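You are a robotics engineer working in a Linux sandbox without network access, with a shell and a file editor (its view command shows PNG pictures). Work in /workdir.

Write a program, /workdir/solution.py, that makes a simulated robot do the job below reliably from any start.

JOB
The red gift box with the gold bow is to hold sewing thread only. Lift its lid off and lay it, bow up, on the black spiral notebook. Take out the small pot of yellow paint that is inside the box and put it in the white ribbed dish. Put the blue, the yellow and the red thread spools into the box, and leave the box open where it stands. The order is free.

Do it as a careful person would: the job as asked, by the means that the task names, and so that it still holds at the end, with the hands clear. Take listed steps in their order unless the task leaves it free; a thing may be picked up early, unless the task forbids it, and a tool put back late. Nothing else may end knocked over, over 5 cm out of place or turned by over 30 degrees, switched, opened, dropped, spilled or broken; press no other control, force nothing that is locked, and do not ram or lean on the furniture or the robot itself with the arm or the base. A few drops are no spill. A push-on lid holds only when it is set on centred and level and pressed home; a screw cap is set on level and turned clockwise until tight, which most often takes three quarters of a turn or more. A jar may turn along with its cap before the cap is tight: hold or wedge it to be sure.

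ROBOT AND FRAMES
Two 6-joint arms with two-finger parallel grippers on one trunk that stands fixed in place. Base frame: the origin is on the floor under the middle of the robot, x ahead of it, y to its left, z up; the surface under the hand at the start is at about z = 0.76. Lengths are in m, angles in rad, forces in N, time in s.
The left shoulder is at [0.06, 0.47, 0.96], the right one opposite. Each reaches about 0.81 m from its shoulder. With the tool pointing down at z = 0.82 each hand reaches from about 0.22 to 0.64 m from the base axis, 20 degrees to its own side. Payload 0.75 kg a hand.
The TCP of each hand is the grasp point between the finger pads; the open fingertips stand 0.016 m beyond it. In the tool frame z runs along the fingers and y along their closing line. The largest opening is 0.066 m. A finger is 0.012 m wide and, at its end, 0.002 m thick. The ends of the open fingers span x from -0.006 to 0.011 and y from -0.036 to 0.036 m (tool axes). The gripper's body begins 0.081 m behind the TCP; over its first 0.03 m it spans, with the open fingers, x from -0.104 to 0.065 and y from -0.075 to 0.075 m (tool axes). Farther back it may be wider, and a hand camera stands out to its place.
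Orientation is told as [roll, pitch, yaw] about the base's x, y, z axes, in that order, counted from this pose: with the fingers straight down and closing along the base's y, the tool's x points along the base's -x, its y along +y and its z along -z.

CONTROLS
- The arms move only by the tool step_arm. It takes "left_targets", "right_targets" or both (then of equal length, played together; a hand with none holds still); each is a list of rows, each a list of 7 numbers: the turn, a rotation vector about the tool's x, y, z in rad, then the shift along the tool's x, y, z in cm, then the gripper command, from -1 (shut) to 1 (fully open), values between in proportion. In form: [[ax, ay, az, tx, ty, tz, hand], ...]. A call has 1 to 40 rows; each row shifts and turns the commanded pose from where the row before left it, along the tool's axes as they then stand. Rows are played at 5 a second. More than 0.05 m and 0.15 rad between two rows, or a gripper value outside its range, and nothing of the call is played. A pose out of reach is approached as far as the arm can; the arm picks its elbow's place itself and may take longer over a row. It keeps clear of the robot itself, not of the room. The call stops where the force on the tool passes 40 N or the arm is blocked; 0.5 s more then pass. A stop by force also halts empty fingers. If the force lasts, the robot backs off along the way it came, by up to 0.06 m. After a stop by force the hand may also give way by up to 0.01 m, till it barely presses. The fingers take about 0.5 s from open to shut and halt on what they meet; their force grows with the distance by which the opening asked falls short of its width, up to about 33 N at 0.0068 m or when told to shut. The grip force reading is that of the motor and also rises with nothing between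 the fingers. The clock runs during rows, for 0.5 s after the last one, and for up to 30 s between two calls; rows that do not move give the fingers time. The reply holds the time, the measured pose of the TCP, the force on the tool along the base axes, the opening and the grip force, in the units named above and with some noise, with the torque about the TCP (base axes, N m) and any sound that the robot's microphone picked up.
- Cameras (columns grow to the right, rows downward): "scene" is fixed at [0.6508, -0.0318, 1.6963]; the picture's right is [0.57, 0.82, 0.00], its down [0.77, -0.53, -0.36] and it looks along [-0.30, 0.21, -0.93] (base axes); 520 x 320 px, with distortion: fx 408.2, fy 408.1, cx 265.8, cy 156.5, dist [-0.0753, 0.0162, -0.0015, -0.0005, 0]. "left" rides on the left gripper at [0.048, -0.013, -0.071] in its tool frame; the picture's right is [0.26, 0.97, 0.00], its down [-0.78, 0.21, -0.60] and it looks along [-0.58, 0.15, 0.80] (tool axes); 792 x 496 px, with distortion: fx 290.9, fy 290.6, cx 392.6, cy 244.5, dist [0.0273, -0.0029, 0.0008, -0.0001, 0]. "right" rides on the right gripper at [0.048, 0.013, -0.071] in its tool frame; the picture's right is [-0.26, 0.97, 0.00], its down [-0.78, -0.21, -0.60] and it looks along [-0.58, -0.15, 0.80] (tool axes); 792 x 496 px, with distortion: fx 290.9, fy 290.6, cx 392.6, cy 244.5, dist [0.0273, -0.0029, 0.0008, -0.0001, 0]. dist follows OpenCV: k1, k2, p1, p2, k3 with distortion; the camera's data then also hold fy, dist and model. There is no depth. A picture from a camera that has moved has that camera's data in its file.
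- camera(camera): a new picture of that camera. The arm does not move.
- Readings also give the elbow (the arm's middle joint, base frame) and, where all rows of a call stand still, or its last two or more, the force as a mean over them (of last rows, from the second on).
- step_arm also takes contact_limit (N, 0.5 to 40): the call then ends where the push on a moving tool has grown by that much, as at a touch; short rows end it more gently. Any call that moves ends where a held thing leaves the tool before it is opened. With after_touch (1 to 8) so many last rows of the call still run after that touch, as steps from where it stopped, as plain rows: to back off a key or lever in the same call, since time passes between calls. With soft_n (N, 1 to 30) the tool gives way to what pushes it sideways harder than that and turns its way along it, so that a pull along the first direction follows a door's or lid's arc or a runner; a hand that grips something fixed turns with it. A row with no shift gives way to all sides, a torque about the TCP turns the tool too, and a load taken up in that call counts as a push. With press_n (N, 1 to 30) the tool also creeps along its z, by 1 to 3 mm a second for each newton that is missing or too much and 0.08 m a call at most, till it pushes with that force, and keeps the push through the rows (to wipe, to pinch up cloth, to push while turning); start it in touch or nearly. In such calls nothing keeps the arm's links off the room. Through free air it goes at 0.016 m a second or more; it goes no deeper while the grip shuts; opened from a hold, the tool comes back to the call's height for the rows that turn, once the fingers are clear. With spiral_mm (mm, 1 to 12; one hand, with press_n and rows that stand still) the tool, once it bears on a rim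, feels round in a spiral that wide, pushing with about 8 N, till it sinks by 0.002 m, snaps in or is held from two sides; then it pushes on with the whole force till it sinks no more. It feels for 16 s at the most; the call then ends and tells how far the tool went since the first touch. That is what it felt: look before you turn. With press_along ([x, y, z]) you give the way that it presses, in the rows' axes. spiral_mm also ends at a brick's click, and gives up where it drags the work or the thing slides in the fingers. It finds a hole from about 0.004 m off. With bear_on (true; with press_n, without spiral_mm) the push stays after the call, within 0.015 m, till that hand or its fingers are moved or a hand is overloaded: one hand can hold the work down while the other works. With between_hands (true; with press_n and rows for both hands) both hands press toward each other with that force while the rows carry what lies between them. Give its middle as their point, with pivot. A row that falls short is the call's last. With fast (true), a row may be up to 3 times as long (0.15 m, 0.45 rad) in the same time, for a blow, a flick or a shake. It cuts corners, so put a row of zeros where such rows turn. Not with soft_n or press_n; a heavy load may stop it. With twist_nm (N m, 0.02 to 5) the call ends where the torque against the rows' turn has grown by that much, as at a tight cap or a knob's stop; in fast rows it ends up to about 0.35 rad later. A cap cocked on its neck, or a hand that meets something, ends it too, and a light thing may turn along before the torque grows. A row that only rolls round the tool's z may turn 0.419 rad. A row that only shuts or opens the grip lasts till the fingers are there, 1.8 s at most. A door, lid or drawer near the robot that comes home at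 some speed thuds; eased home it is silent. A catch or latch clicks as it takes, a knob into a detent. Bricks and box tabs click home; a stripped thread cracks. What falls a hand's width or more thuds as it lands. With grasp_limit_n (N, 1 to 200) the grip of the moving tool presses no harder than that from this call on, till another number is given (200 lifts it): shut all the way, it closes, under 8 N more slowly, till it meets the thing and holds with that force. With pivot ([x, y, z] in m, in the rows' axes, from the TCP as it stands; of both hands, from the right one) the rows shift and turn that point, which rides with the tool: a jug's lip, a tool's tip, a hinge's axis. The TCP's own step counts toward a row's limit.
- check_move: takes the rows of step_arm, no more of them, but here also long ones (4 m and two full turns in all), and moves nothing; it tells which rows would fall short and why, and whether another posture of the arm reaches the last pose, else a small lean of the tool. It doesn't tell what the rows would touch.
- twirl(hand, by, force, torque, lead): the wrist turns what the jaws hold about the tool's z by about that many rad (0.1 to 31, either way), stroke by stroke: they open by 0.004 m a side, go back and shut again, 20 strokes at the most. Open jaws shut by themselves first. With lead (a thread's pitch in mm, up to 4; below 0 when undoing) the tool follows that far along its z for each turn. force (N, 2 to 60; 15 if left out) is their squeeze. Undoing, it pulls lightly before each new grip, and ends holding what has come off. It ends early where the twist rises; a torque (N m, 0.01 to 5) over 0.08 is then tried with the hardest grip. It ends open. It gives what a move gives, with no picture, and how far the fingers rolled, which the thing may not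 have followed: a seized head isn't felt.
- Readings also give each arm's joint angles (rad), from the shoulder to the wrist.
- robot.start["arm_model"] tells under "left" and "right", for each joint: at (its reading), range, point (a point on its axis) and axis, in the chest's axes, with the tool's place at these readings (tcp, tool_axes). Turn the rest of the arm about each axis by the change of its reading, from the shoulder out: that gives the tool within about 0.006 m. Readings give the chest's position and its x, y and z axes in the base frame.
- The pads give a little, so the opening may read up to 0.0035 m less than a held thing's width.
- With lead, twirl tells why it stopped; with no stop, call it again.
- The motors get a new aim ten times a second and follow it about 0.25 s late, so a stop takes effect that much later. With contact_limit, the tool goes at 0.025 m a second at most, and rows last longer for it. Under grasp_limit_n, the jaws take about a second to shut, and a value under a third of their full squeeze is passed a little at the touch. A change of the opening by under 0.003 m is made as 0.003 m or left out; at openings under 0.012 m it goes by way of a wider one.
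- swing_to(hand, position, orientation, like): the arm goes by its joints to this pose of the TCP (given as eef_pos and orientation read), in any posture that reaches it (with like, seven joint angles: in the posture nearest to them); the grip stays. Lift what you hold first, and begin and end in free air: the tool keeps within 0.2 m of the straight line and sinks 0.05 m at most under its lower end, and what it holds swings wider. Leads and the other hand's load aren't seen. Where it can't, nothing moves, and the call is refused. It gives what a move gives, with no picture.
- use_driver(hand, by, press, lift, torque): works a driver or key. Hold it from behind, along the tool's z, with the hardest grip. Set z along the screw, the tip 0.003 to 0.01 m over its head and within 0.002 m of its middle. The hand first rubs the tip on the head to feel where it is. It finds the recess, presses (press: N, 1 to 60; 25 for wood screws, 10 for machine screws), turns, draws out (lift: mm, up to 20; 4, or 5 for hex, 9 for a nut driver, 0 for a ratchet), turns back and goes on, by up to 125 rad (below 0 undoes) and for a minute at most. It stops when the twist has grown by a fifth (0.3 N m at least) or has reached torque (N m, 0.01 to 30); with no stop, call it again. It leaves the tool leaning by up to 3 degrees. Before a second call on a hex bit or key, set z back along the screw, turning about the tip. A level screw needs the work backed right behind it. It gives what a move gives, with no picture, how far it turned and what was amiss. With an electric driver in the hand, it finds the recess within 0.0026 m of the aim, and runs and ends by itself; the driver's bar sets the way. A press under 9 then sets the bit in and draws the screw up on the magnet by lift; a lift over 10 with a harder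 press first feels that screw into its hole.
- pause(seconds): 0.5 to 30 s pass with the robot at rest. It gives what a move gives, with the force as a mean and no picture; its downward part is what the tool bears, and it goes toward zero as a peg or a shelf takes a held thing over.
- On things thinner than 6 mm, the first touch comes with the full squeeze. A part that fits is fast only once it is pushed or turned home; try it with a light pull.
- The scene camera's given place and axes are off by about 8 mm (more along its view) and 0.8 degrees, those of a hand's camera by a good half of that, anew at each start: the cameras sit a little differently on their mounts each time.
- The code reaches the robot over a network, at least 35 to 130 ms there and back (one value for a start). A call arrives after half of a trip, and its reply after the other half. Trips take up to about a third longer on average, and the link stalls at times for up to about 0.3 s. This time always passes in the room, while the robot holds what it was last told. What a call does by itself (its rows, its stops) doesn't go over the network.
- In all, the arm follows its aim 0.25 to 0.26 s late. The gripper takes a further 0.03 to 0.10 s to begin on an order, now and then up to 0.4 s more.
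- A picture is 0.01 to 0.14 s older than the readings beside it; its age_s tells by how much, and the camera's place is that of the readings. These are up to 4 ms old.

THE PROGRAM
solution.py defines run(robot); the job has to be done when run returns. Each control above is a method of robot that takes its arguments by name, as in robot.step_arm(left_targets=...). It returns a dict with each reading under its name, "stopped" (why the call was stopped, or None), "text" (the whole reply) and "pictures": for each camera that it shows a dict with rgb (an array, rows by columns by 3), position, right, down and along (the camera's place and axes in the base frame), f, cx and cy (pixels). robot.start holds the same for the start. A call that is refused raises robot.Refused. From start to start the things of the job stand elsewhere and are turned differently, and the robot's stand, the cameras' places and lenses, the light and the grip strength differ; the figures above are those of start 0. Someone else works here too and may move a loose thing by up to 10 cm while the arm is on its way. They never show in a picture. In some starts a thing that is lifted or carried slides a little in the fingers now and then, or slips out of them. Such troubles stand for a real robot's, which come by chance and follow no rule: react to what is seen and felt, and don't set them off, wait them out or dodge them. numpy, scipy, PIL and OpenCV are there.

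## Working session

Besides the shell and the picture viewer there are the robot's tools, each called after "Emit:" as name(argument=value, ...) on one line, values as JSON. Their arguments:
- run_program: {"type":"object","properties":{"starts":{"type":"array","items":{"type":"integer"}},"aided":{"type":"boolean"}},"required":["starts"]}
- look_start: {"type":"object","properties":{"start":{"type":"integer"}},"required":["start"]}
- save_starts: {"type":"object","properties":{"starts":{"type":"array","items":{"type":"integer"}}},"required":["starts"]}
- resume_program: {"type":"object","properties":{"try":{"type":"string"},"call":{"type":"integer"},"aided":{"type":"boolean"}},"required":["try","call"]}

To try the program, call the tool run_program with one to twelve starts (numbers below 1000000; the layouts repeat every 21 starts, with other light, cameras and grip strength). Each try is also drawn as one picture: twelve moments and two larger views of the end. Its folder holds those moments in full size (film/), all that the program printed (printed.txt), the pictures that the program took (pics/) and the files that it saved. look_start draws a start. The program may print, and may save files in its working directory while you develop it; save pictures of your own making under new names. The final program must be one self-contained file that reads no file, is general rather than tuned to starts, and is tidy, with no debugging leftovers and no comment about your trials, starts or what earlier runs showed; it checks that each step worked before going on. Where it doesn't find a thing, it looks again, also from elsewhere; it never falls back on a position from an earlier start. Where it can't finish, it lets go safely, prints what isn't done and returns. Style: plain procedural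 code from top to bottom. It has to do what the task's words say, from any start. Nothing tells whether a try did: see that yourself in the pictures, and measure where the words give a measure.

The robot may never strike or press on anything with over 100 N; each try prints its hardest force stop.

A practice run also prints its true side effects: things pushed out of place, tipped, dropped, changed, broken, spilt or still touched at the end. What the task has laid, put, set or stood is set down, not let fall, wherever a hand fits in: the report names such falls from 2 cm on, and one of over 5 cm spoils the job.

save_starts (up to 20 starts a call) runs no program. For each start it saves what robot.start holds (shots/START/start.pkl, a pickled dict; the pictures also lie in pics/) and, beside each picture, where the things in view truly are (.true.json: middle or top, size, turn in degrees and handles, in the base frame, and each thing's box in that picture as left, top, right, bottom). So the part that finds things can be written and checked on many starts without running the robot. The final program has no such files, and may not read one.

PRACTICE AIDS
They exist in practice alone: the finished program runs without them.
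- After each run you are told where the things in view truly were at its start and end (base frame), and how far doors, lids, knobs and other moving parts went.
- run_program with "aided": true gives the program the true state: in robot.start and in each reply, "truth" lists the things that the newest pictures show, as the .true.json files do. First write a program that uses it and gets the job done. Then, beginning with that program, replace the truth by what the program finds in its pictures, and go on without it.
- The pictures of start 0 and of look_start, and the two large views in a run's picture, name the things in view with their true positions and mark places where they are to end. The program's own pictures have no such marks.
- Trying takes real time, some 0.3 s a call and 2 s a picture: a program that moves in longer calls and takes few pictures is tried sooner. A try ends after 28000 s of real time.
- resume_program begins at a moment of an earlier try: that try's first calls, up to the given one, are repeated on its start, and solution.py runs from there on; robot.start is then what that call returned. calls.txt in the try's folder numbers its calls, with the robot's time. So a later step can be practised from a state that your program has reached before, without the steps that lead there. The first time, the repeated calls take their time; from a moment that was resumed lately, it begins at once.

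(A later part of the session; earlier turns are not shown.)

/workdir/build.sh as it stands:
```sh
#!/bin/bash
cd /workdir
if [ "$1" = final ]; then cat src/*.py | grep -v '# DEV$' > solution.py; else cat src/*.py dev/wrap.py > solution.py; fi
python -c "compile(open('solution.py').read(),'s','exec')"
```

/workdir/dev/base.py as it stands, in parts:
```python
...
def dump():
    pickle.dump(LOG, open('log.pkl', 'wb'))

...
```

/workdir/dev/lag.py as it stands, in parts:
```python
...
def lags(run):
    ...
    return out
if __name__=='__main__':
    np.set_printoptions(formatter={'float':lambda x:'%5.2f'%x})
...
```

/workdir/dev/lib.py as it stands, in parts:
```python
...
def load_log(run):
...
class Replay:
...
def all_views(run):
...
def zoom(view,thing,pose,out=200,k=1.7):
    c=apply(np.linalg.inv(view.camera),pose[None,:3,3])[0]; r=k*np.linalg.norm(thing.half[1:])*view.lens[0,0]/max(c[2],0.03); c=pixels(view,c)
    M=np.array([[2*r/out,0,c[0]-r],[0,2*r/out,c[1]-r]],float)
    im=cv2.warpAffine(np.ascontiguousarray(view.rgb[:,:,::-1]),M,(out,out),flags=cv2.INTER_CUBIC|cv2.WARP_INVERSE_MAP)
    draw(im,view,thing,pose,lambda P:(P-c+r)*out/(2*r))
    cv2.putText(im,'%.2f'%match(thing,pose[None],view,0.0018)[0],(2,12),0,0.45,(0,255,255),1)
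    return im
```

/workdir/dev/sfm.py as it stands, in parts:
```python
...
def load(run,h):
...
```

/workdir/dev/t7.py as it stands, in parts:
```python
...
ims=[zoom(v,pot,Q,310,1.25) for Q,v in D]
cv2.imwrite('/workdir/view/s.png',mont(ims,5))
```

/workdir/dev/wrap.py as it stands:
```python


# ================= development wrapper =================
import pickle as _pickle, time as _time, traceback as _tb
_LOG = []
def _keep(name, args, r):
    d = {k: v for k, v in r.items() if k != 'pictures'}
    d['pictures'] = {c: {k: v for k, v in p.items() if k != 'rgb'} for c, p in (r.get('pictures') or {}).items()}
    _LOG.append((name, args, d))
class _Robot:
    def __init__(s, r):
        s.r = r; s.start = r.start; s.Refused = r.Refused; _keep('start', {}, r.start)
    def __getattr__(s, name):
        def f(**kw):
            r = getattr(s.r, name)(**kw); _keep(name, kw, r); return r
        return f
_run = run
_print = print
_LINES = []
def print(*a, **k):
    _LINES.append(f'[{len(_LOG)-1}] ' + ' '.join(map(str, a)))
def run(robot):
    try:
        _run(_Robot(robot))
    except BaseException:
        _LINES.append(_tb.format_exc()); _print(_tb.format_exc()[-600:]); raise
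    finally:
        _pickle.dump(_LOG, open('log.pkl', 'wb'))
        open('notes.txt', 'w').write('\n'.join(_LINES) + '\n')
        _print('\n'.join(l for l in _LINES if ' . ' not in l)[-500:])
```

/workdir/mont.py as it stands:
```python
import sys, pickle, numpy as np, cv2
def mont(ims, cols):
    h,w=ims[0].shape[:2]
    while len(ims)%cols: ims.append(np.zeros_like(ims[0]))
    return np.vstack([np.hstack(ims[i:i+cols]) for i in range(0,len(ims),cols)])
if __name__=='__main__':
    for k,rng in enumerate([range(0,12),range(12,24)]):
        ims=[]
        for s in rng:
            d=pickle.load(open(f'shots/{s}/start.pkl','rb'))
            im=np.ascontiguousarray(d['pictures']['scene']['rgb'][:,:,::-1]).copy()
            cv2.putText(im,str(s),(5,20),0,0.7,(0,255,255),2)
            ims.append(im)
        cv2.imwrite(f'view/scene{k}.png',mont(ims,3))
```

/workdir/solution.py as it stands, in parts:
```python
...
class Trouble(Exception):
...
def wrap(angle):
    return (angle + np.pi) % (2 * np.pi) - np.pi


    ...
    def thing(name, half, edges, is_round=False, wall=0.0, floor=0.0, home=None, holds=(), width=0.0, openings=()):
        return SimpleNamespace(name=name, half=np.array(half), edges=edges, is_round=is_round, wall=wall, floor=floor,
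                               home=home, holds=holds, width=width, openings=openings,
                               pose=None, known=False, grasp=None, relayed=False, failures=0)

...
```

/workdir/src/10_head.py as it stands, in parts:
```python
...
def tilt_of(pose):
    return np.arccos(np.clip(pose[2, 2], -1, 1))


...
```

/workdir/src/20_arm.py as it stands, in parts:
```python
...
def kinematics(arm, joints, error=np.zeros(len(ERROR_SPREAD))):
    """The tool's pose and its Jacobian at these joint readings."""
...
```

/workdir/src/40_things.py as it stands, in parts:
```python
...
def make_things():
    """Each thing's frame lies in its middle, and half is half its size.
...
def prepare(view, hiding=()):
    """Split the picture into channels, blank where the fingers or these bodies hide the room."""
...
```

```bash
cd /workdir && cat > dev/band.py <<'EOF'
import sys; sys.path.insert(0,'/workdir/dev')
from lag import *
for run in sys.argv[1:]:
    O=lags(run)
    for name in ('left','right'):
        o=[x for x in O if x.arm.name==name and not x.flag]
        s=''
        for j in (0,1,2):
            f=[np.degrees(x.lag[j]) for x in o if 0.002<x.dq[j]<0.06 and np.abs(x.dq).max()<0.15]; b=[np.degrees(x.lag[j]) for x in o if -0.06<x.dq[j]<-0.002 and np.abs(x.dq).max()<0.15]
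            q=lambda v:'%5.2f %5.2f %5.2f (%2d)'%(*np.percentile(v,[15,50,85]),len(v)) if v else '-'
            s+=f' | j{j} fw {q(f)} bw {q(b)}'
        print(run[4:],name[0],s)
EOF
python dev/band.py 011_start0 011_start1 011_start3 011_start5 011_start9 011_start17; python - <<'EOF'
import pickle
L=pickle.load(open('/workdir/runs/011_start1/log.pkl','rb'))
for i in (124,125,128): print(L[i][2]['right_joint angles'], L[i][2]['text'][:330].replace('\n',' | '))
print(L[0][2]['arm_model']['right']['range'])
EOF
```

```text
start0 l  | j0 fw  0.01  0.05  0.18 (16) bw -0.14 -0.08  0.02 (12) | j1 fw  0.40  0.66  0.90 (57) bw -2.27 -1.88 -1.53 (48) | j2 fw -0.29  0.10  0.69 (50) bw -0.95 -0.36  0.14 (55)
start0 r  | j0 fw  0.06  0.12  0.19 (11) bw -0.16  0.01  0.04 ( 9) | j1 fw  0.48  0.69  0.82 (51) bw -2.13 -1.89 -1.76 (36) | j2 fw  0.36  0.61  0.82 (36) bw -0.49 -0.17  0.10 (36)
start1 l  | j0 fw -0.09  0.02  0.08 ( 6) bw -0.13 -0.05 -0.02 ( 8) | j1 fw -0.08  0.36  0.81 (21) bw -2.46 -2.38 -0.89 (19) | j2 fw  0.19  0.98  1.61 (19) bw -0.36  0.20  0.59 (20)
start1 r  | j0 fw  0.84  1.03  1.34 ( 4) bw  0.57  0.98  1.56 ( 9) | j1 fw  5.93 14.82 18.63 ( 6) bw  2.54 10.71 17.54 (11) | j2 fw  1.40  3.57  4.88 ( 7) bw  2.68  5.20  6.68 ( 8)
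start3 l  | j0 fw -0.07 -0.02  0.09 ( 6) bw -0.28 -0.16 -0.04 ( 6) | j1 fw  0.04  0.27  0.61 (41) bw -2.73 -2.41 -1.82 (34) | j2 fw  0.40  0.85  1.40 (35) bw -0.35  0.01  0.50 (42)
start3 r  | j0 fw -0.01  0.09  0.22 ( 4) bw -0.11 -0.02  0.04 ( 4) | j1 fw  0.27  0.55  0.81 (23) bw -2.41 -2.14 -1.71 (17) | j2 fw  0.23  0.51  0.95 (15) bw -0.42 -0.08  0.34 (25)
start5 l  | j0 fw -0.03  0.02  0.10 (13) bw -0.28 -0.23 -0.17 ( 8) | j1 fw -0.11  0.08  0.40 (64) bw -3.00 -2.80 -2.46 (31) | j2 fw  0.57  0.95  1.45 (60) bw  0.22  0.75  1.17 (45)
start5 r  | j0 fw  0.11  0.15  0.20 ( 7) bw -0.08  0.05  0.11 ( 6) | j1 fw  0.42  0.59  0.78 (39) bw -1.88 -1.76 -1.62 (21) | j2 fw  0.37  0.60  0.89 (33) bw -0.39 -0.20  0.20 (26)
start9 l  | j0 fw -0.11  0.00  0.14 (28) bw -0.24 -0.08  0.03 (29) | j1 fw  0.20  0.57  0.87 (88) bw -2.34 -2.00 -1.64 (66) | j2 fw -0.15  0.43  0.96 (79) bw -0.49  0.15  0.82 (81)
start9 r  | j0 fw -0.09 -0.01  0.18 ( 5) bw -0.21 -0.11 -0.05 (11) | j1 fw  0.33  0.70  0.83 (37) bw -2.39 -2.08 -1.56 (25) | j2 fw  0.09  0.36  0.78 (33) bw -0.62 -0.21  0.55 (28)
start17 l  | j0 fw  0.10  0.21  0.37 (14) bw -0.28 -0.10  0.00 (12) | j1 fw  0.12  0.41  0.70 (90) bw -2.48 -2.19 -1.68 (66) | j2 fw -0.08  0.39  0.90 (85) bw -0.36  0.16  0.65 (75)
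start17 r  | j0 fw - bw - | j1 fw - bw - | j2 fw - bw -
[1.068, 0.476, 0.0, 1.789, -0.215, 0.079, 0.161] time: 226.1 | left_eef_pos: [0.256, 0.4028, 1.0313] | left_orientation: [0.012, 0.005, 0.014] | left_ft_force: [6.2, -4.1, -0.6] | left_ft_torque: [-0.05, -0.31, -0.01] | left_width: 0.0484 | left_grasp_force: 0.0 | left_joint angles: [0.339, -0.496, 0.0, 2.136, -0.009, 1.51, 0.353] | left_elbow: [-0.0252, 0.5, 1.2519] | right_eef_pos: [0.335, 0.
[1.068, 0.515, 0.0, 1.792, -0.33, 0.049, 0.274] time: 227.1 | left_eef_pos: [0.2559, 0.4029, 1.0313] | left_orientation: [0.012, 0.005, 0.014] | left_ft_force: [6.4, -2.8, 0.0] | left_ft_torque: [-0.03, -0.29, 0.0] | left_width: 0.0484 | left_grasp_force: 0.1 | left_joint angles: [0.339, -0.496, 0.0, 2.138, -0.009, 1.51, 0.353] | left_elbow: [-0.0252, 0.5, 1.2519] | right_eef_pos: [0.3344, 0.0
[1.068, 0.536, 0.0, 1.801, -0.45, 0.019, 0.396] time: 229.9 | left_eef_pos: [0.2557, 0.403, 1.0312] | left_orientation: [0.012, 0.005, 0.016] | left_ft_force: [6.1, -3.2, -0.1] | left_ft_torque: [0.02, -0.24, 0.04] | left_width: 0.0484 | left_grasp_force: 0.1 | left_joint angles: [0.339, -0.496, 0.0, 2.138, -0.009, 1.51, 0.353] | left_elbow: [-0.0252, 0.5, 1.2519] | right_eef_pos: [0.3325, 0.0
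[[-3.05433, 3.05433], [-1.81514, 1.22173], [0.0, 0.0], [0.03491, 3.10669], [-3.05433, 3.05433], [-1.8326, 2.19911], [-3.05433, 3.05433]]
```

```bash
cd /workdir && sed -n '20,200p' runs/011_start3/notes.txt | cut -c1-120 | head -75; echo; sed -n '20,200p' runs/011_start5/notes.txt | cut -c1-120 | head -50
```

```text
[78]  . glance pot [ 0.1 -0.1  0.2] sure 0.62
[86]  . glance pot [0.1 0.4 0.2] sure 0.66
[90]  . at grasp [ 0.4 -0.9 -2. ] [-0.1  0.1  0.2]
[91]  . width 0.0386
[96]  . load pot [ 0.4 -0.7 -2.1] [ -0.6 -13.9  -0.1] sure 0.56 -> 0.74 w 0.0386
[102]  . load pot [-0.5  0.6  1.4] [-0.2 -2.1  0.2] sure 0.29 -> 0.44 w 0.0386
[109]  . at place [ 0.6 -1.3  4.1] [-0.1 -0.4 -0.1] False
[120]  . search pot 1 3 [0.3356 0.0025 0.7833] tilt 0 sure 0.61
[120]  . plan pot right home 0.004 tilt 36 hold 0.0160
[124]  . glance pot [-0.2 -1.9  0.4] sure 0.74
[130]  . glance pot [ 0.2  0.4 -0. ] sure 0.66
[131]  . at grasp [-2.5 -2.9 -0.7] [-0.9  0.7  0.2]
[132]  . width 0.0403
[137]  . load pot [4.  0.9 4.2] [-0.2 -0.1  0.2] sure 0.09 -> 0.72 w 0.0403
[142]  . load pot [0.5 0.6 0.2] [-0.1 -0.2 -0.2] sure 0.60 -> 0.70 w 0.0403
[142]  . glance dish [-1.9 -1.  -0. ] sure 0.74
[148]  . at place [0.7 0.9 2.2] [-0.2 -0.5  0.2] True
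[161]  . search pot 1 3 [ 0.5991 -0.0346  0.7907] tilt 0 sure 0.73
[161]  . search dish 1 3 [ 0.5987 -0.035   0.7833] tilt 0 sure 0.90
[161]  . plan blue spool right spare 0.004 tilt 24 hold 0.0040
[165]  . glance blue spool [-0.2 -0.3 -0.1] sure 0.60
[172]  . glance blue spool [-0.2  0.2 -0.1] sure 0.67
[174]  . at grasp [-1.5 -3.3 -8.7] [-0.9  0.9 -0. ]
[175]  . width 0.0212
[180]  . load blue spool [-1.6 -0.2 -0.5] [ 0.1 -2.6  0.1] sure 0.39 -> 0.44 w 0.0212
[182]  . load blue spool [-1.5 -0.3 -0. ] [ 0.1 -2.6 -0.2] sure 0.43 -> 0.44 w 0.0212
[189]  . at place [0.2 0.5 1.5] [ 0.1 -0.   0.3] False
[201]  . search blue spool 1 3 [0.3578 0.0026 0.7814] tilt 0 sure 0.53
[201]  . plan blue spool left home 0.004 tilt 6 hold 0.0040
[204]  . glance blue spool [-0.1 -0.2 -0. ] sure 0.52
[212]  . glance blue spool [-0.8  0.1  0.1] sure 0.49
[216]  . at grasp [-0.5  0.6 -1.8] [ 0.2 -0.1  0. ]
[217]  . width 0.0214
[222]  . load blue spool [ 0.6 -1.5 -4. ] [-0.8 -5.   0.5] sure 0.26 -> 0.54 w 0.0214
[228]  . load blue spool [-0.2  1.4  2.4] [0.5 4.5 0. ] sure 0.27 -> 0.58 w 0.0214
[228]  . glance box [0.  0.1 0.4] sure 0.87
[234]  . at place [0.1 0.8 1.8] [0.2 0.1 0. ] True
[245]  . search blue spool 1 3 [0.5201 0.1134 0.7848] tilt 0 sure 0.24
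[245]  . search blue spool 6 3 [0.5201 0.1134 0.7849] tilt 0 sure 0.24
[245]  . search blue spool 6 3 [0.7067 0.5465 0.7748] tilt 90 sure 0.21
[245]  . search box 1 3 [0.5442 0.1077 0.8078] tilt 0 sure 0.80
[275]  . search blue spool 1 14 [0.5165 0.114  0.7905] tilt 0 sure 0.17
[275]  . search blue spool 6 14 [ 0.449  -0.0034  0.7801] tilt 0 sure 0.15
[275]  . search blue spool 6 14 [0.4705 0.1333 0.7727] tilt 90 sure 0.36
[305]  . search blue spool 1 14 [0.5201 0.1136 0.7854] tilt 0 sure 0.22
[305]  . search blue spool 6 14 [0.5202 0.1135 0.7854] tilt 0 sure 0.22
[305]  . search blue spool 6 14 [0.699  0.5394 0.7802] tilt 90 sure 0.31
[305] Trouble: the blue spool was not found.
[311]  . search blue spool 1 3 [0.5199 0.1136 0.7856] tilt 0 sure 0.24
[311]  . search blue spool 6 3 [0.52   0.1135 0.7854] tilt 0 sure 0.23
[311]  . search blue spool 6 3 [0.6503 0.4759 0.7756] tilt 90 sure 0.23
[341]  . search blue spool 1 14 [0.5202 0.1137 0.7854] tilt 0 sure 0.17
[341]  . search blue spool 6 14 [0.5773 0.0734 0.7807] tilt 0 sure 0.17
[341]  . search blue spool 6 14 [0.423  0.0691 0.7878] tilt 90 sure 0.45
[341]  . plan blue spool left spare 0.004 tilt 54 hold 0.0040
[344]  . glance blue spool [-4.6 -3.   0.2] sure 0.13
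[344] Trouble: the blue spool is not where it was.
[353]  . search blue spool 1 3 [0.4161 0.062  0.7939] tilt 90 sure 0.12
[353]  . search blue spool 6 3 [ 0.5862 -0.0061  0.7831] tilt 0 sure 0.15
[353]  . search blue spool 6 3 [0.4125 0.5079 0.7784] tilt 90 sure 0.21
[383]  . search blue spool 1 14 [0.4163 0.0633 0.7924] tilt 90 sure 0.34
[383]  . search blue spool 6 14 [0.3612 0.2769 0.7795] tilt 0 sure 0.36
[383]  . search blue spool 6 14 [ 0.6445 -0.0092  0.7768] tilt 90 sure 0.34
[413]  . search blue spool 1 14 [0.415  0.0641 0.8017] tilt 90 sure 0.17
[413]  . search blue spool 6 14 [0.3682 0.2676 0.7778] tilt 0 sure 0.30
[413]  . search blue spool 6 14 [0.3616 0.2886 0.7801] tilt 90 sure 0.47
[413]  . plan blue spool left spare 0.004 tilt -36 hold 0.0040
[416]  . glance blue spool [ 1.6 -3.4  0.2] sure 0.07
[416] Trouble: the blue spool is not where it was.
[425]  . search blue spool 1 3 [0.3755 0.2768 0.7792] tilt 90 sure 0.06
[425]  . search blue spool 6 3 [0.4564 0.4853 0.7844] tilt 0 sure 0.19
[425]  . search blue spool 6 3 [0.394  0.021  0.7787] tilt 90 sure 0.32
[455]  . search blue spool 1 14 [0.3631 0.2872 0.7785] tilt 90 sure 0.09
[455]  . search blue spool 6 14 [0.435  0.067  0.7826] tilt 0 sure 0.22
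[455]  . search blue spool 6 14 [0.5586 0.3387 0.7725] tilt 90 sure 0.34

[78]  . glance pot [-0.7 -0.2  0.1] sure 0.53
[86]  . glance pot [0.4 0.6 0.1] sure 0.57
[89]  . at grasp [-0.7  1.  -5.1] [ 0.1  0.1 -0.1]
[90]  . width 0.0398
[95]  . load pot [ 0.1 -0.8 -1.3] [-0.  -0.9 -0.2] sure 0.60 -> 0.65 w 0.0398
[101]  . load pot [-0.4  0.1  1.9] [ 0.9  1.  -0.2] sure 0.09 -> 0.35 w 0.0398
[107]  . at place [ 1.5 -2.   0.3] [-0.2 -0.1  0. ] False
[118]  . search pot 1 3 [ 0.3406 -0.0189  0.7809] tilt 0 sure 0.62
[118]  . plan pot right home 0.004 tilt 21 hold 0.0125
[122]  . glance pot [-0.4 -0.4  0.6] sure 0.65
[129]  . glance pot [0.9 0.6 0.3] sure 0.58
[131]  . at grasp [0.3 0.3 0.9] [-0.2  0.3  0.2]
[132]  . width 0.0384
[137]  . load pot [ 1.   0.5 -2.4] [  0.4 -10.4  -0.8] sure 0.40 -> 0.72 w 0.0384
[139]  . load pot [ 0.6  0.  -1.2] [ 0.6  1.1 -0.5] sure 0.69 -> 0.73 w 0.0384
[146]  . at place [1.  1.4 3. ] [ 0.4 -0.4 -0.1] False
[158]  . search pot 1 3 [ 0.3545 -0.0031  0.7804] tilt 0 sure 0.63
[158]  . plan pot right home 0.004 tilt 21 hold 0.0125
[162]  . glance pot [ 0.  -0.4  0.5] sure 0.66
[169]  . glance pot [0.8 1.8 0.1] sure 0.61
[171]  . at grasp [ 1.2  0.1 -0.6] [ 0.2 -0.2  0.1]
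[172]  . width 0.038
[177]  . load pot [ 1.7 -0.3 -3. ] [ 0.4 -9.1 -0.7] sure 0.48 -> 0.74 w 0.038
[179]  . load pot [ 0.3 -0.  -0. ] [ 0.1  0.1 -0.5] sure 0.74 -> 0.75 w 0.038
[186]  . at place [1.4 1.7 3.5] [ 0.7 -0.5 -0. ] False
[198]  . search pot 1 3 [ 3.562e-01 -4.000e-04  7.802e-01] tilt 0 sure 0.62
[198]  . plan pot right home 0.004 tilt 21 hold 0.0125
[202]  . glance pot [-0.1  0.6  0.5] sure 0.66
[209]  . glance pot [0.5 1.  0.4] sure 0.62
[211]  . at grasp [-1.3 -1.5 -6.3] [-0.4  0.3  0.7]
[212]  . width 0.0376
[217]  . load pot [-0.9 -0.  -1.3] [-0.  -1.   0.1] sure 0.31 -> 0.82 w 0.0376
[222]  . load pot [ 2.1 -0.2 -2.5] [ 0.1  1.5 -0.4] sure 0.50 -> 0.52 w 0.0376
[222]  . glance dish [-1.7 -0.  -0.1] sure 0.85
[228]  . at place [0.5 1.1 1.6] [ 0.3 -0.2  0. ] True
[241]  . search pot 1 3 [ 0.542  -0.0469  0.7895] tilt 0 sure 0.72
[241]  . search dish 1 3 [ 0.5436 -0.0454  0.7823] tilt 0 sure 0.91
[241]  . plan blue spool left home 0.004 tilt 21 hold 0.0080
[244]  . glance blue spool [-0.7  0.6 -0.1] sure 0.67
[253]  . glance blue spool [ 0.   1.2 -1.7] sure 0.26
[253] Trouble: the blue spool is not where it was.
[263]  . search blue spool 1 3 [ 0.4177 -0.0731  0.7795] tilt 0 sure 0.64
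[263]  . plan blue spool left home 0.004 tilt 21 hold 0.0080
[266]  . glance blue spool [-0.1  0.2  0. ] sure 0.68
[274]  . glance blue spool [0.8 1.4 0.3] sure 0.15
[274] Trouble: the blue spool is not where it was.
[284]  . search blue spool 1 3 [ 0.4181 -0.0733  0.7787] tilt 0 sure 0.64
[284]  . plan blue spool left home 0.004 tilt 21 hold 0.0080
[287]  . glance blue spool [-0.6  0.   0.1] sure 0.68
[295]  . glance blue spool [2.1 3.  0.7] sure 0.19
```

```bash
cd /workdir && ls runs/011_start3 | head; nproc; python - <<'EOF'
s=open('dev/wrap.py').read()
s=s.replace('''def run(robot):
''','''_FITS = []; _CELL = []
_take_view = take_view
def take_view(cell, arm):
    v = _take_view(cell, arm); v.call = len(_LOG) - 1; _CELL[:] = [cell]; return v
def _hook(f, kind):
    def g(cell, thing, pose, views, *a):
        r = f(cell, thing, pose, views, *a)
        _FITS.append(dict(at=len(_LOG) - 1, name=thing.name, start=pose, pose=r, calls=[v.call for v in views], held=any(x.held is thing for x in cell.arms),
                          errors=[x.error.copy() for x in cell.arms], grasp=thing.grasp))
        return r
    return g
refine = _hook(refine, 'refine')
def run(robot):
''').replace('''        _pickle.dump(_LOG, open('log.pkl', 'wb'))
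''','''        _pickle.dump(_LOG, open('log.pkl', 'wb')); _pickle.dump(_FITS, open('fits.pkl', 'wb'))
''')
open('dev/wrap.py','w').write(s)
open('dev/replay.py','w').write('''import sys,os; sys.path.insert(0,'/workdir/dev')
from lib import *
run_=sys.argv[1]; L=load_log(run_); os.makedirs(f'/tmp/rp/{run_}',exist_ok=True); os.chdir(f'/tmp/rp/{run_}')
G={}; exec(compile(open('/workdir/solution.py').read(),'solution.py','exec'),G)
try: G['run'](Replay(L))
except End as e: print(e)
if not os.path.exists(f'/workdir/runs/{run_}/fits.pkl'): os.system(f'cp fits.pkl /workdir/runs/{run_}/')
''')
EOF
./build.sh; for s in 0 1 3 5 9 17; do (OMP_NUM_THREADS=1 timeout 550 python dev/replay.py 011_start$s > /tmp/rp_$s.txt 2>&1 &) ; done; sleep 200; tail -n 2 /tmp/rp_*.txt; ls runs/011*/fits.pkl
```

```text
calls.txt
film
film.png
log.pkl
notes.txt
pics
printed.txt
solution.py
2
==> /tmp/rp_0.txt <==

==> /tmp/rp_1.txt <==

==> /tmp/rp_17.txt <==

==> /tmp/rp_3.txt <==

==> /tmp/rp_5.txt <==

==> /tmp/rp_9.txt <==ls: cannot access 'runs/011*/fits.pkl': No such file or directory
```

```bash
cd /workdir && cat > dev/fit.py <<'EOF'
"""fit.py RUN "[(call,name),...]" : zoomed fits made at these calls; green = fit, red = start"""
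import sys; sys.path.insert(0,'/workdir/dev')
from lib import *
def load(run):
    cell,V,L=all_views(run); F=pickle.load(open(f'/workdir/runs/{run}/fits.pkl','rb'))
    for a,e in zip(cell.arms,F[-1]['errors']): a.error=e
    cell.things=make_things(); return cell,{v.call:v for v in V},L,F
if __name__=='__main__':
    ims=[]; size=int(sys.argv[3]) if len(sys.argv)>3 else 250
    cell,V,L,F=load(sys.argv[1])
    for at,name in eval(sys.argv[2]):
        f=[f for f in F if f['at']==at and f['name'].startswith(name)][0]; th=cell.things[f['name']]
        for c in f['calls'][:4]:
            v=prepare(V[c]); im=zoom(v,th,f['pose'],size,1.5); cv2.putText(im,str(c),(2,size-4),0,0.45,(0,255,255),1); ims.append(im)
    cv2.imwrite('/workdir/view/s.png',mont(ims,min(len(ims),1500//size)))
EOF
sleep 240; tail -n 2 /tmp/rp_*.txt; ls runs/011*/fits.pkl
```

```text
==> /tmp/rp_0.txt <==


==> /tmp/rp_1.txt <==
[239] Not done: the yellow spool is not in its place, the box.
[239] Not done: the red spool is not in its place, the box.

==> /tmp/rp_17.txt <==
[285] Trouble: no steady place was seen for the red spool.

==> /tmp/rp_3.txt <==

==> /tmp/rp_5.txt <==
[362] Not done: the yellow spool is not in its place, the box.
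[362] Not done: the red spool is not in its place, the box.

==> /tmp/rp_9.txt <==
[234] Trouble: no steady place was seen for the blue spool.
runs/011_start0/fits.pkl
runs/011_start1/fits.pkl
runs/011_start17/fits.pkl
runs/011_start5/fits.pkl
runs/011_start9/fits.pkl
```

```bash
cd /workdir && python dev/fit.py 011_start5 "[(95,'pot'),(101,'pot'),(122,'pot'),(129,'pot'),(137,'pot'),(139,'pot'),(169,'pot'),(177,'pot'),(217,'pot'),(222,'pot'),(244,'blue'),(253,'blue')]"
```

```text
(no output)
```

View /workdir/view/s.png

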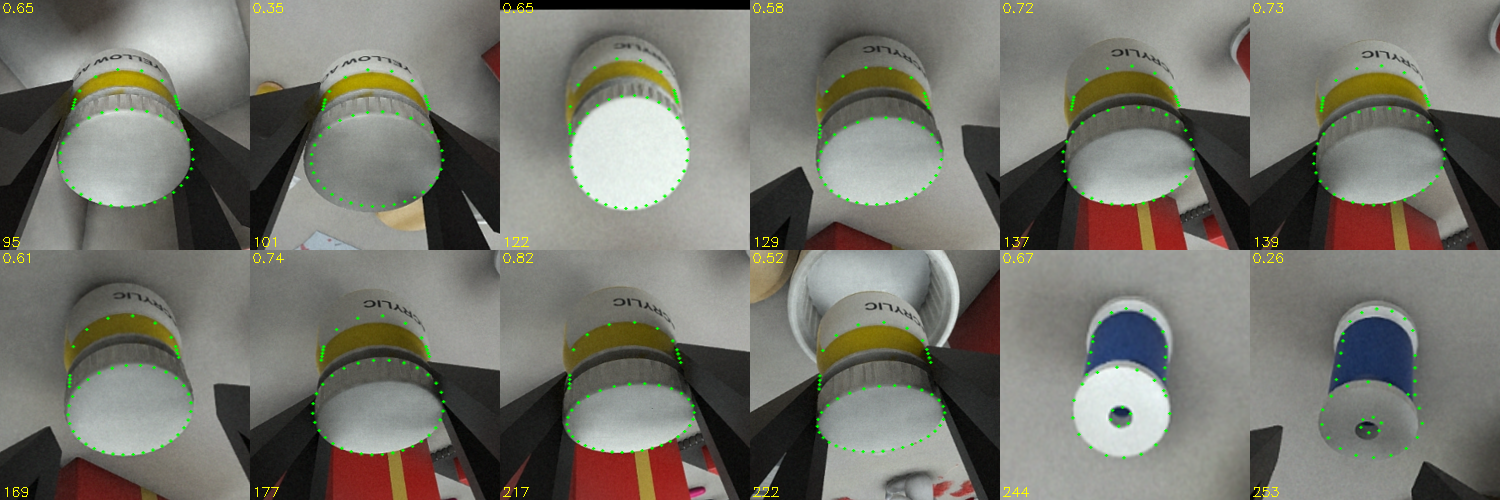

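```bash
cd /workdir && cat > dev/slide.py <<'EOF'
import sys; sys.path.insert(0,'/workdir/dev')
from fit import *
TN={'lid':'box lid','pot':'yellow paint pot'}
def gauge(V,F):
    d=[]
    for name,tn in (('dish','bead dish'),):
        f=[f for f in F if f['name']==name and len(f['calls'])==14]
        t=[t for c in f[0]['calls'] for t in V[c].truth or [] if t['name']==tn and 'centre' in t][0]
        best=min(f,key=lambda f:np.linalg.norm(f['pose'][:3,3]-t['centre'])); d.append(best['pose'][:3,3]-t['centre'])
    return np.mean(d,0)*[1,1,0]
if __name__=='__main__':
  for run in sys.argv[1:]:
    cell,V,L,F=load(run); g=gauge(V,F); print(run,g)
    for f in F:
        if not f['held']: continue
        v=V[f['calls'][0]]; tool=kinematics(v.arm,v.joints,v.arm.error)[0]; tn=TN.get(f['name'],'thread spool')
        ts=[t for t in v.truth or [] if t['name']==tn and 'centre' in t]
        if not ts: print(f['at'],f['name'],'no truth'); continue
        t=min(ts,key=lambda t:np.linalg.norm(np.array(t['centre'])-tool[:3,3])); c=np.array(t['centre'])+g
        if f['name']=='lid': c[2]-=0.0115
        if f['name']=='pot': c[2]+=0.0015
        loc=lambda p:np.round(1000*tool[:3,:3].T@(p-tool[:3,3]),1)
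        cap=[u for u in v.truth if u['name']=='yellow paint pot lid']
        print(f['at'],f['name'][:6],v.arm.name[0],'true',loc(c),'assumed',loc(f['start'][:3,3]),'fit',loc(f['pose'][:3,3]),'tilt %.0f->%.0f'%(np.degrees(tilt_of(f['start'])),np.degrees(tilt_of(f['pose']))),{k:x for k,x in t.items() if k in('tilt','tilted','up')}, np.round(1000*(np.array(cap[0]['centre'])-t['centre'])) if cap and f['name']=='pot' else '')
EOF
python dev/slide.py 011_start0 011_start5 011_start9 011_start17; python - <<'EOF'
import pickle
L=pickle.load(open('/workdir/runs/011_start5/log.pkl','rb'))
print([t for t in L[137][2]['truth'] if 'pot' in t['name']])
EOF
```

```text
011_start0 [-0.0012 -0.0028  0.    ]
49 lid l true [ 8.3 -0.8 32.7] assumed [ 8.   1.6 32.6] fit [ 8.4  1.4 32.7] tilt 1->1 {'tilt': 0} 
52 lid l true [10.4 -0.7 32.8] assumed [ 8.   1.6 32.6] fit [ 9.4  0.5 32. ] tilt 1->2 {'tilt': 2} 
95 pot l true [ 2.1 -0.9 10.3] assumed [ 3.1  0.3 10.3] fit [3.2 0.2 8.5] tilt 0->1 {'tilt': 1} [ 0.  0. 20.]
101 pot l true [ 1.3 -0.8 13.2] assumed [3.2 0.2 8.5] fit [ 3.8  0.2 11.8] tilt 1->7 {'tilt': 2} [-1.  1. 20.]
137 pot r true [ 3.3  0.8 19.6] assumed [ 4.7 -1.1 17.1] fit [ 5.1  0.  15.7] tilt 0->9 {'tilt': 12} [-1. -4. 19.]
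139 pot r true [ 3.7  0.1 19. ] assumed [ 5.1  0.  15.7] fit [ 5.1  0.7 15.4] tilt 0->1 {'tilt': 4} [ 0. -1. 20.]
177 pot r true [ 6.4  0.7 17. ] assumed [ 4.8  0.4 17.2] fit [ 4.8  0.5 17.6] tilt 0->12 {'tilt': 0} [ 1.  0. 20.]
183 pot r true [ 6.2  0.1 16.6] assumed [ 4.8  0.4 17.2] fit [ 4.7  0.2 17.7] tilt 1->11 {'tilt': 1} [ 0.  0. 20.]
185 pot r true [ 6.2  0.3 17.2] assumed [ 4.7  0.2 17.7] fit [ 4.2  0.3 18.6] tilt 0->2 {'tilt': 11} [ 2.  3. 20.]
223 pot r true [ 6.   0.4 17. ] assumed [ 4.6 -0.4 17.3] fit [ 5.9 -0.5 14.6] tilt 0->1 {'tilt': 0} [ 0.  0. 20.]
229 pot r true [ 5.7  0.3 16.9] assumed [ 4.6 -0.4 17.3] fit [ 3.7 -0.  16.9] tilt 0->0 {'tilt': 0} [ 0.  0. 20.]
268 blue s r true [ 2.7 -0.5 10.7] assumed [ 4.  -0.2 10.5] fit [ 3.2  0.  10.3] tilt 0->2 {'tilt': 1} 
272 blue s r true [ 3.2 -0.2 11.6] assumed [ 4.  -0.2 10.5] fit [ 3.5  0.1 10.1] tilt 1->2 {'tilt': 0} 
309 blue s l true [ 2.6 -1.5 13. ] assumed [ 3.5  0.8 12.6] fit [ 2.6 -0.2 14.2] tilt 0->1 {'tilt': 0} 
315 blue s l true [ 4.  -1.  11.6] assumed [ 2.6 -0.2 14.2] fit [ 3.2 -0.3 11.1] tilt 3->5 {'tilt': 4} 
350 yellow l true [ 3.8 -0.4 12.5] assumed [ 4.2  0.8 11.2] fit [ 4.4  0.9 12.9] tilt 0->3 {'tilt': 1} 
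356 yellow l true [ 4.2 -0.6 12.6] assumed [ 4.2  0.8 11.2] fit [ 4.6  0.6 11.7] tilt 4->3 {'tilt': 3} 
394 red sp l true [ 1.2 -0.7 10.5] assumed [ 1.9 -1.3 10.6] fit [ 2.3 -1.1  8.1] tilt 0->1 {'tilt': 0} 
400 red sp l true [ 0.3 -1.3 10.8] assumed [ 1.9 -1.3 10.6] fit [ 0.1 -0.4 14.2] tilt 1->1 {'tilt': 0} 
404 red sp l true [ 1.6 -1.2 10.3] assumed [ 0.1 -0.4 14.2] fit [ 0.8 -0.5 10. ] tilt 0->3 {'tilt': 1} 
011_start5 [-0.006  -0.0037  0.    ]
48 lid l true [ 7.2 -0.9 33.7] assumed [ 8.4 -0.9 32.1] fit [ 8.2 -0.9 33.8] tilt 1->1 {'tilt': 1} 
51 lid l true [11.3 -1.4 32.5] assumed [ 8.4 -0.9 32.1] fit [ 9.2 -0.9 36.3] tilt 2->0 {'tilt': 3} 
95 pot l true [ 1.3 -1.6  6.4] assumed [ 1.6 -0.1  7.5] fit [ 1.6 -1.   6.2] tilt 0->1 {'tilt': 1} [ 0.  0. 20.]
101 pot l true [ 0.1 -1.1  5.7] assumed [ 1.6 -0.1  7.5] fit [ 1.1 -0.   9.4] tilt 1->1 {'tilt': 1} [ 0.  0. 20.]
137 pot r true [ 8.6 -1.  17.3] assumed [ 7.  -0.8 19.9] fit [ 8.  -0.3 17.5] tilt 0->10 {'tilt': 1} [ 0.  0. 20.]
139 pot r true [ 8.4 -1.1 17.7] assumed [ 8.  -0.3 17.5] fit [ 8.5 -0.3 16.4] tilt 0->1 {'tilt': 11} [ 2.  3. 20.]
177 pot r true [ 9.7 -0.2 16.8] assumed [ 8.   1.  18.6] fit [ 9.7  0.7 15.6] tilt 0->9 {'tilt': 0} [ 0.  0. 20.]
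179 pot r true [10.2 -0.2 16.8] assumed [ 9.7  0.7 15.6] fit [ 9.9  0.6 15.6] tilt 0->0 {'tilt': 9} [ 2.  3. 20.]
217 pot r true [ 5.  -0.3 12.4] assumed [ 4.   0.4 13.9] fit [ 3.1  0.4 12.6] tilt 0->1 {'tilt': 1} [ 0.  0. 20.]
222 pot r true [ 4.5 -0.5 13.1] assumed [ 3.1  0.4 12.6] fit [ 5.1  0.2 10.1] tilt 0->2 {'tilt': 1} [ 1.  0. 20.]
011_start9 [ 0.0007 -0.0059 -0.    ]
46 lid l true [ 8.9 -0.9 31.2] assumed [ 8.6 -0.9 30.6] fit [ 9.2 -0.8 31.5] tilt 0->1 {'tilt': 1} 
50 lid l true [13.3 -0.9 31.6] assumed [ 8.6 -0.9 30.6] fit [ 9.7 -1.  30.9] tilt 2->2 {'tilt': 2} 
92 pot l true [ 4.3 -1.1  6.1] assumed [5.  1.1 6.4] fit [3.8 0.4 5.2] tilt 2->2 {'tilt': 2} [-1.  1. 20.]
98 pot l true [ 3.2 -1.9  6.5] assumed [3.8 0.4 5.2] fit [ 1.8  0.3 12.7] tilt 3->13 {'tilt': 3} [ 0.  1. 19.]
100 pot l true [ 3.1 -1.7  7.3] assumed [ 1.8  0.3 12.7] fit [2.9 0.9 9.2] tilt 6->7 {'tilt': 5} [ 1. -2. 20.]
134 pot r true [ 4.8  0.2 15.9] assumed [ 1.6  0.5 15.7] fit [ 2.7  0.  13.6] tilt 0->0 {'tilt': 0} [ 0.  0. 20.]
140 pot r true [ 2.6  0.7 14.1] assumed [ 1.6  0.5 15.7] fit [ 2.4  0.1 13.8] tilt 1->1 {'tilt': 1} [ 0. -1. 20.]
181 blue s r true [ 2.2 -1.3 11. ] assumed [ 2.7 -1.1  9.9] fit [ 2.  -0.8 10.2] tilt 0->1 {'tilt': 0} 
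183 blue s r true [ 3.8  0.4 11.8] assumed [ 2.7 -1.1  9.9] fit [ 1.8 -0.1  9.4] tilt 1->2 {'tilt': 1} 
222 blue s l true [ 2.4 -2.3 10.9] assumed [ 2.  -0.1 11.4] fit [ 1.9 -0.8 10.5] tilt 1->2 {'tilt': 1} 
228 blue s l true [ 2.1 -1.6 10.5] assumed [ 2.  -0.1 11.4] fit [ 3.4 -0.6  6.5] tilt 4->9 {'tilt': 4} 
230 blue s l true [ 1.3  0.1 10.5] assumed [ 3.4 -0.6  6.5] fit [ 4.2 -0.1  9.5] tilt 3->6 {'tilt': 9} 
232 blue s l true [ 1.2 -1.7 11.2] assumed [ 4.2 -0.1  9.5] fit [ 5.5 -0.6  2.6] tilt 6->11 {'tilt': 5} 
234 blue s l true [ 0.8  0.3 10.9] assumed [ 5.5 -0.6  2.6] fit [ 4.6 -0.   9.1] tilt 2->8 {'tilt': 10} 
238 blue s l true [ 1.1 -2.2 12.1] assumed [ 4.6 -0.   9.1] fit [ 0.5 -0.3 14.2] tilt 3->1 {'tilt': 1} 
240 blue s l true [ 2.  -1.7 11.7] assumed [ 0.5 -0.3 14.2] fit [ 0.2 -0.3 15.7] tilt 5->5 {'tilt': 6} 
278 blue s l true [ 2.2 -2.   7.6] assumed [ 2.2 -0.3  8.5] fit [ 0.2 -0.3 14.5] tilt 1->1 {'tilt': 0} 
284 blue s l true [ 4.1 -2.6  6.4] assumed [ 0.2 -0.3 14.5] fit [ 2.3 -1.1  6.7] tilt 6->8 {'tilt': 10} 
286 blue s l true [ 2.1 -3.   6.3] assumed [ 2.3 -1.1  6.7] fit [ 4.5 -1.8  1. ] tilt 6->10 {'tilt': 2} 
288 blue s l true [ 1.6 -3.3  7.4] assumed [ 4.5 -1.8  1. ] fit [ 4.5 -2.6  0.8] tilt 6->6 {'tilt': 3} 
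325 blue s l true [ 0.9 -0.9 12.1] assumed [ 2.1  0.7 13.2] fit [-0.8  0.7 19.2] tilt 0->1 {'tilt': 1} 
331 blue s l true [ 1.8 -1.4 11.9] assumed [-0.8  0.7 19.2] fit [-0.3  0.5 18.6] tilt 5->5 {'tilt': 6} 
369 yellow l true [ 0.1 -0.8 10.7] assumed [1.5 0.5 7.8] fit [ 0.3 -0.  10.6] tilt 0->2 {'tilt': 0} 
375 yellow l true [ 4.  -2.   5.7] assumed [ 0.3 -0.  10.6] fit [-2.1 -0.3 10.1] tilt 2->5 {'tilt': 9} 
413 red sp r true [ 4.7 -1.4  8.1] assumed [5.9 0.2 8.7] fit [6.9 0.6 1.8] tilt 0->5 {'tilt': 1} 
415 red sp r true [ 6.3 -0.4 10. ] assumed [6.9 0.6 1.8] fit [7.3 0.5 4.8] tilt 1->1 {'tilt': 4} 
455 red sp l true [ 2.4 -0.7 10.4] assumed [ 3.3  0.  10.8] fit [ 1.2  0.1 16.3] tilt 1->0 {'tilt': 1} 
461 red sp l true [ 2.6 -0.2  5.4] assumed [ 1.2  0.1 16.3] fit [3.9 0.4 6.2] tilt 5->3 {'tilt': 4} 
463 red sp l true [ 5.  -2.8  6.1] assumed [3.9 0.4 6.2] fit [ 3.  -1.3  6.1] tilt 5->5 {'tilt': 8} 
011_start17 [0.0052 0.0075 0.    ]
49 lid l true [ 8.8  2.  33.4] assumed [ 8.4  0.4 33.3] fit [ 8.4  0.4 33. ] tilt 1->2 {'tilt': 2} 
52 lid l true [ 5.7  0.  33.9] assumed [ 8.4  0.4 33.3] fit [ 8.5 -0.  31.8] tilt 1->5 {'tilt': 1} 
95 pot l true [-3.  -1.6 23.8] assumed [-1.6  0.9  6.5] fit [ 0.   0.6 17.7] tilt 0->4 {'tilt': 10} [ 3.  1. 20.]
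101 pot l true [-0.4 -1.6 22.8] assumed [ 0.   0.6 17.7] fit [-1.8  0.6 23.4] tilt 1->1 {'tilt': 8} [ 2.  2. 20.]
140 pot l true [14.2  1.5 16.5] assumed [12.6 -0.  18.7] fit [11.3 -0.  18.4] tilt 0->1 {'tilt': 0} [ 0.  0. 20.]
146 pot l true [12.3 -0.8 20.7] assumed [11.3 -0.  18.4] fit [11.  -0.6 19.9] tilt 1->1 {'tilt': 2} [ 1.  0. 20.]
181 blue s l true [ 4.2  2.4 11.2] assumed [ 1.8  0.3 12.3] fit [-0.1  0.7 17.7] tilt 1->0 {'tilt': 1} 
187 blue s l true [2.3 2.9 9.8] assumed [-0.1  0.7 17.7] fit [-0.6  1.6 17.3] tilt 6->6 {'tilt': 8} 
189 blue s l true [-0.1  1.2 10.2] assumed [-0.1  0.7 17.7] fit [1.9 0.6 9.5] tilt 5->7 {'tilt': 4} 
191 blue s l true [ 4.8  0.9 10.3] assumed [1.9 0.6 9.5] fit [ 3.1  0.6 10.5] tilt 5->6 {'tilt': 8} 
227 yellow l true [ 7.8  0.7 11.4] assumed [ 5.6 -0.6 12.4] fit [ 6.7 -0.1 11.3] tilt 1->0 {'tilt': 1} 
233 yellow l true [8.2 1.4 9.1] assumed [ 5.6 -0.6 12.4] fit [ 5.6  0.  11.9] tilt 1->2 {'tilt': 2} 
271 red sp l true [ 5.3  2.6 10.2] assumed [ 4.  -0.5 11.6] fit [ 2.4  0.2 16.6] tilt 0->1 {'tilt': 1} 
277 red sp l true [ 1.7  0.2 10.7] assumed [ 2.4  0.2 16.6] fit [ 2.8 -0.4 11.6] tilt 0->3 {'tilt': 1} 
279 red sp l true [4.4 1.4 8.5] assumed [ 2.8 -0.4 11.6] fit [ 2.4 -0.  13.3] tilt 1->3 {'tilt': 4} 
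283 red sp l true [ 2.3 -1.4  8.4] assumed [ 2.4 -0.  13.3] fit [ 3.5 -1.   9.2] tilt 0->2 {'tilt': 4} 
285 red sp l true [5.  0.8 8.6] assumed [ 3.5 -1.   9.2] fit [ 6.8 -0.8  1.7] tilt 0->6 {'tilt': 4} 
289 red sp l true [ 6.  -2.9  7.8] assumed [ 6.8 -0.8  1.7] fit [ 6.5 -0.3  5.9] tilt 8->9 {'tilt': 8} 
291 red sp l true [ 7.  -1.   8.3] assumed [ 6.5 -0.3  5.9] fit [ 6.9 -0.9  2.8] tilt 9->11 {'tilt': 4} 
293 red sp l true [ 6.2 -2.5  8. ] assumed [ 6.9 -0.9  2.8] fit [ 7.9 -0.6  3.7] tilt 8->8 {'tilt': 6} 
331 red sp l true [5.9 1.8 8.5] assumed [ 3.7  0.9 10.4] fit [ 2.6  0.8 15.1] tilt 1->1 {'tilt': 1} 
337 red sp l true [4.6 2.5 8.7] assumed [ 2.6  0.8 15.1] fit [ 3.4  1.  13.5] tilt 1->2 {'tilt': 3} 
[{'name': 'yellow paint pot', 'centre': [0.346, -0.018, 0.828], 'size': [0.044, 0.044, 0.042], 'yaw': -105.0, 'tilt': 1, 'foot_top_z': [0.806, 0.849]}, {'name': 'yellow paint pot lid', 'centre': [0.346, -0.018, 0.848], 'size': [0.041, 0.041, 0.009], 'yaw': -105.0, 'tilt': 1, 'foot_top_z': [0.843, 0.853]}]
```

```bash
cd /workdir && ls runs/011_start3/fits.pkl && python dev/fit.py 011_start3 "[(245,'blue'),(222,'blue'),(228,'blue'),(180,'blue')]" && cp view/s.png view/a.png && python dev/fit.py 011_start9 "[(228,'blue'),(232,'blue'),(278,'blue'),(375,'yel'),(413,'red'),(455,'red')]" && cp view/s.png view/b.png && python dev/fit.py 011_start0 "[(427,'red'),(427,'yel')]" && python -c "
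import cv2,numpy as np
cv2.imwrite('view/s.png',np.vstack([cv2.imread(f'view/{n}.png') for n in 'abs']))"
```

```text
runs/011_start3/fits.pkl
```

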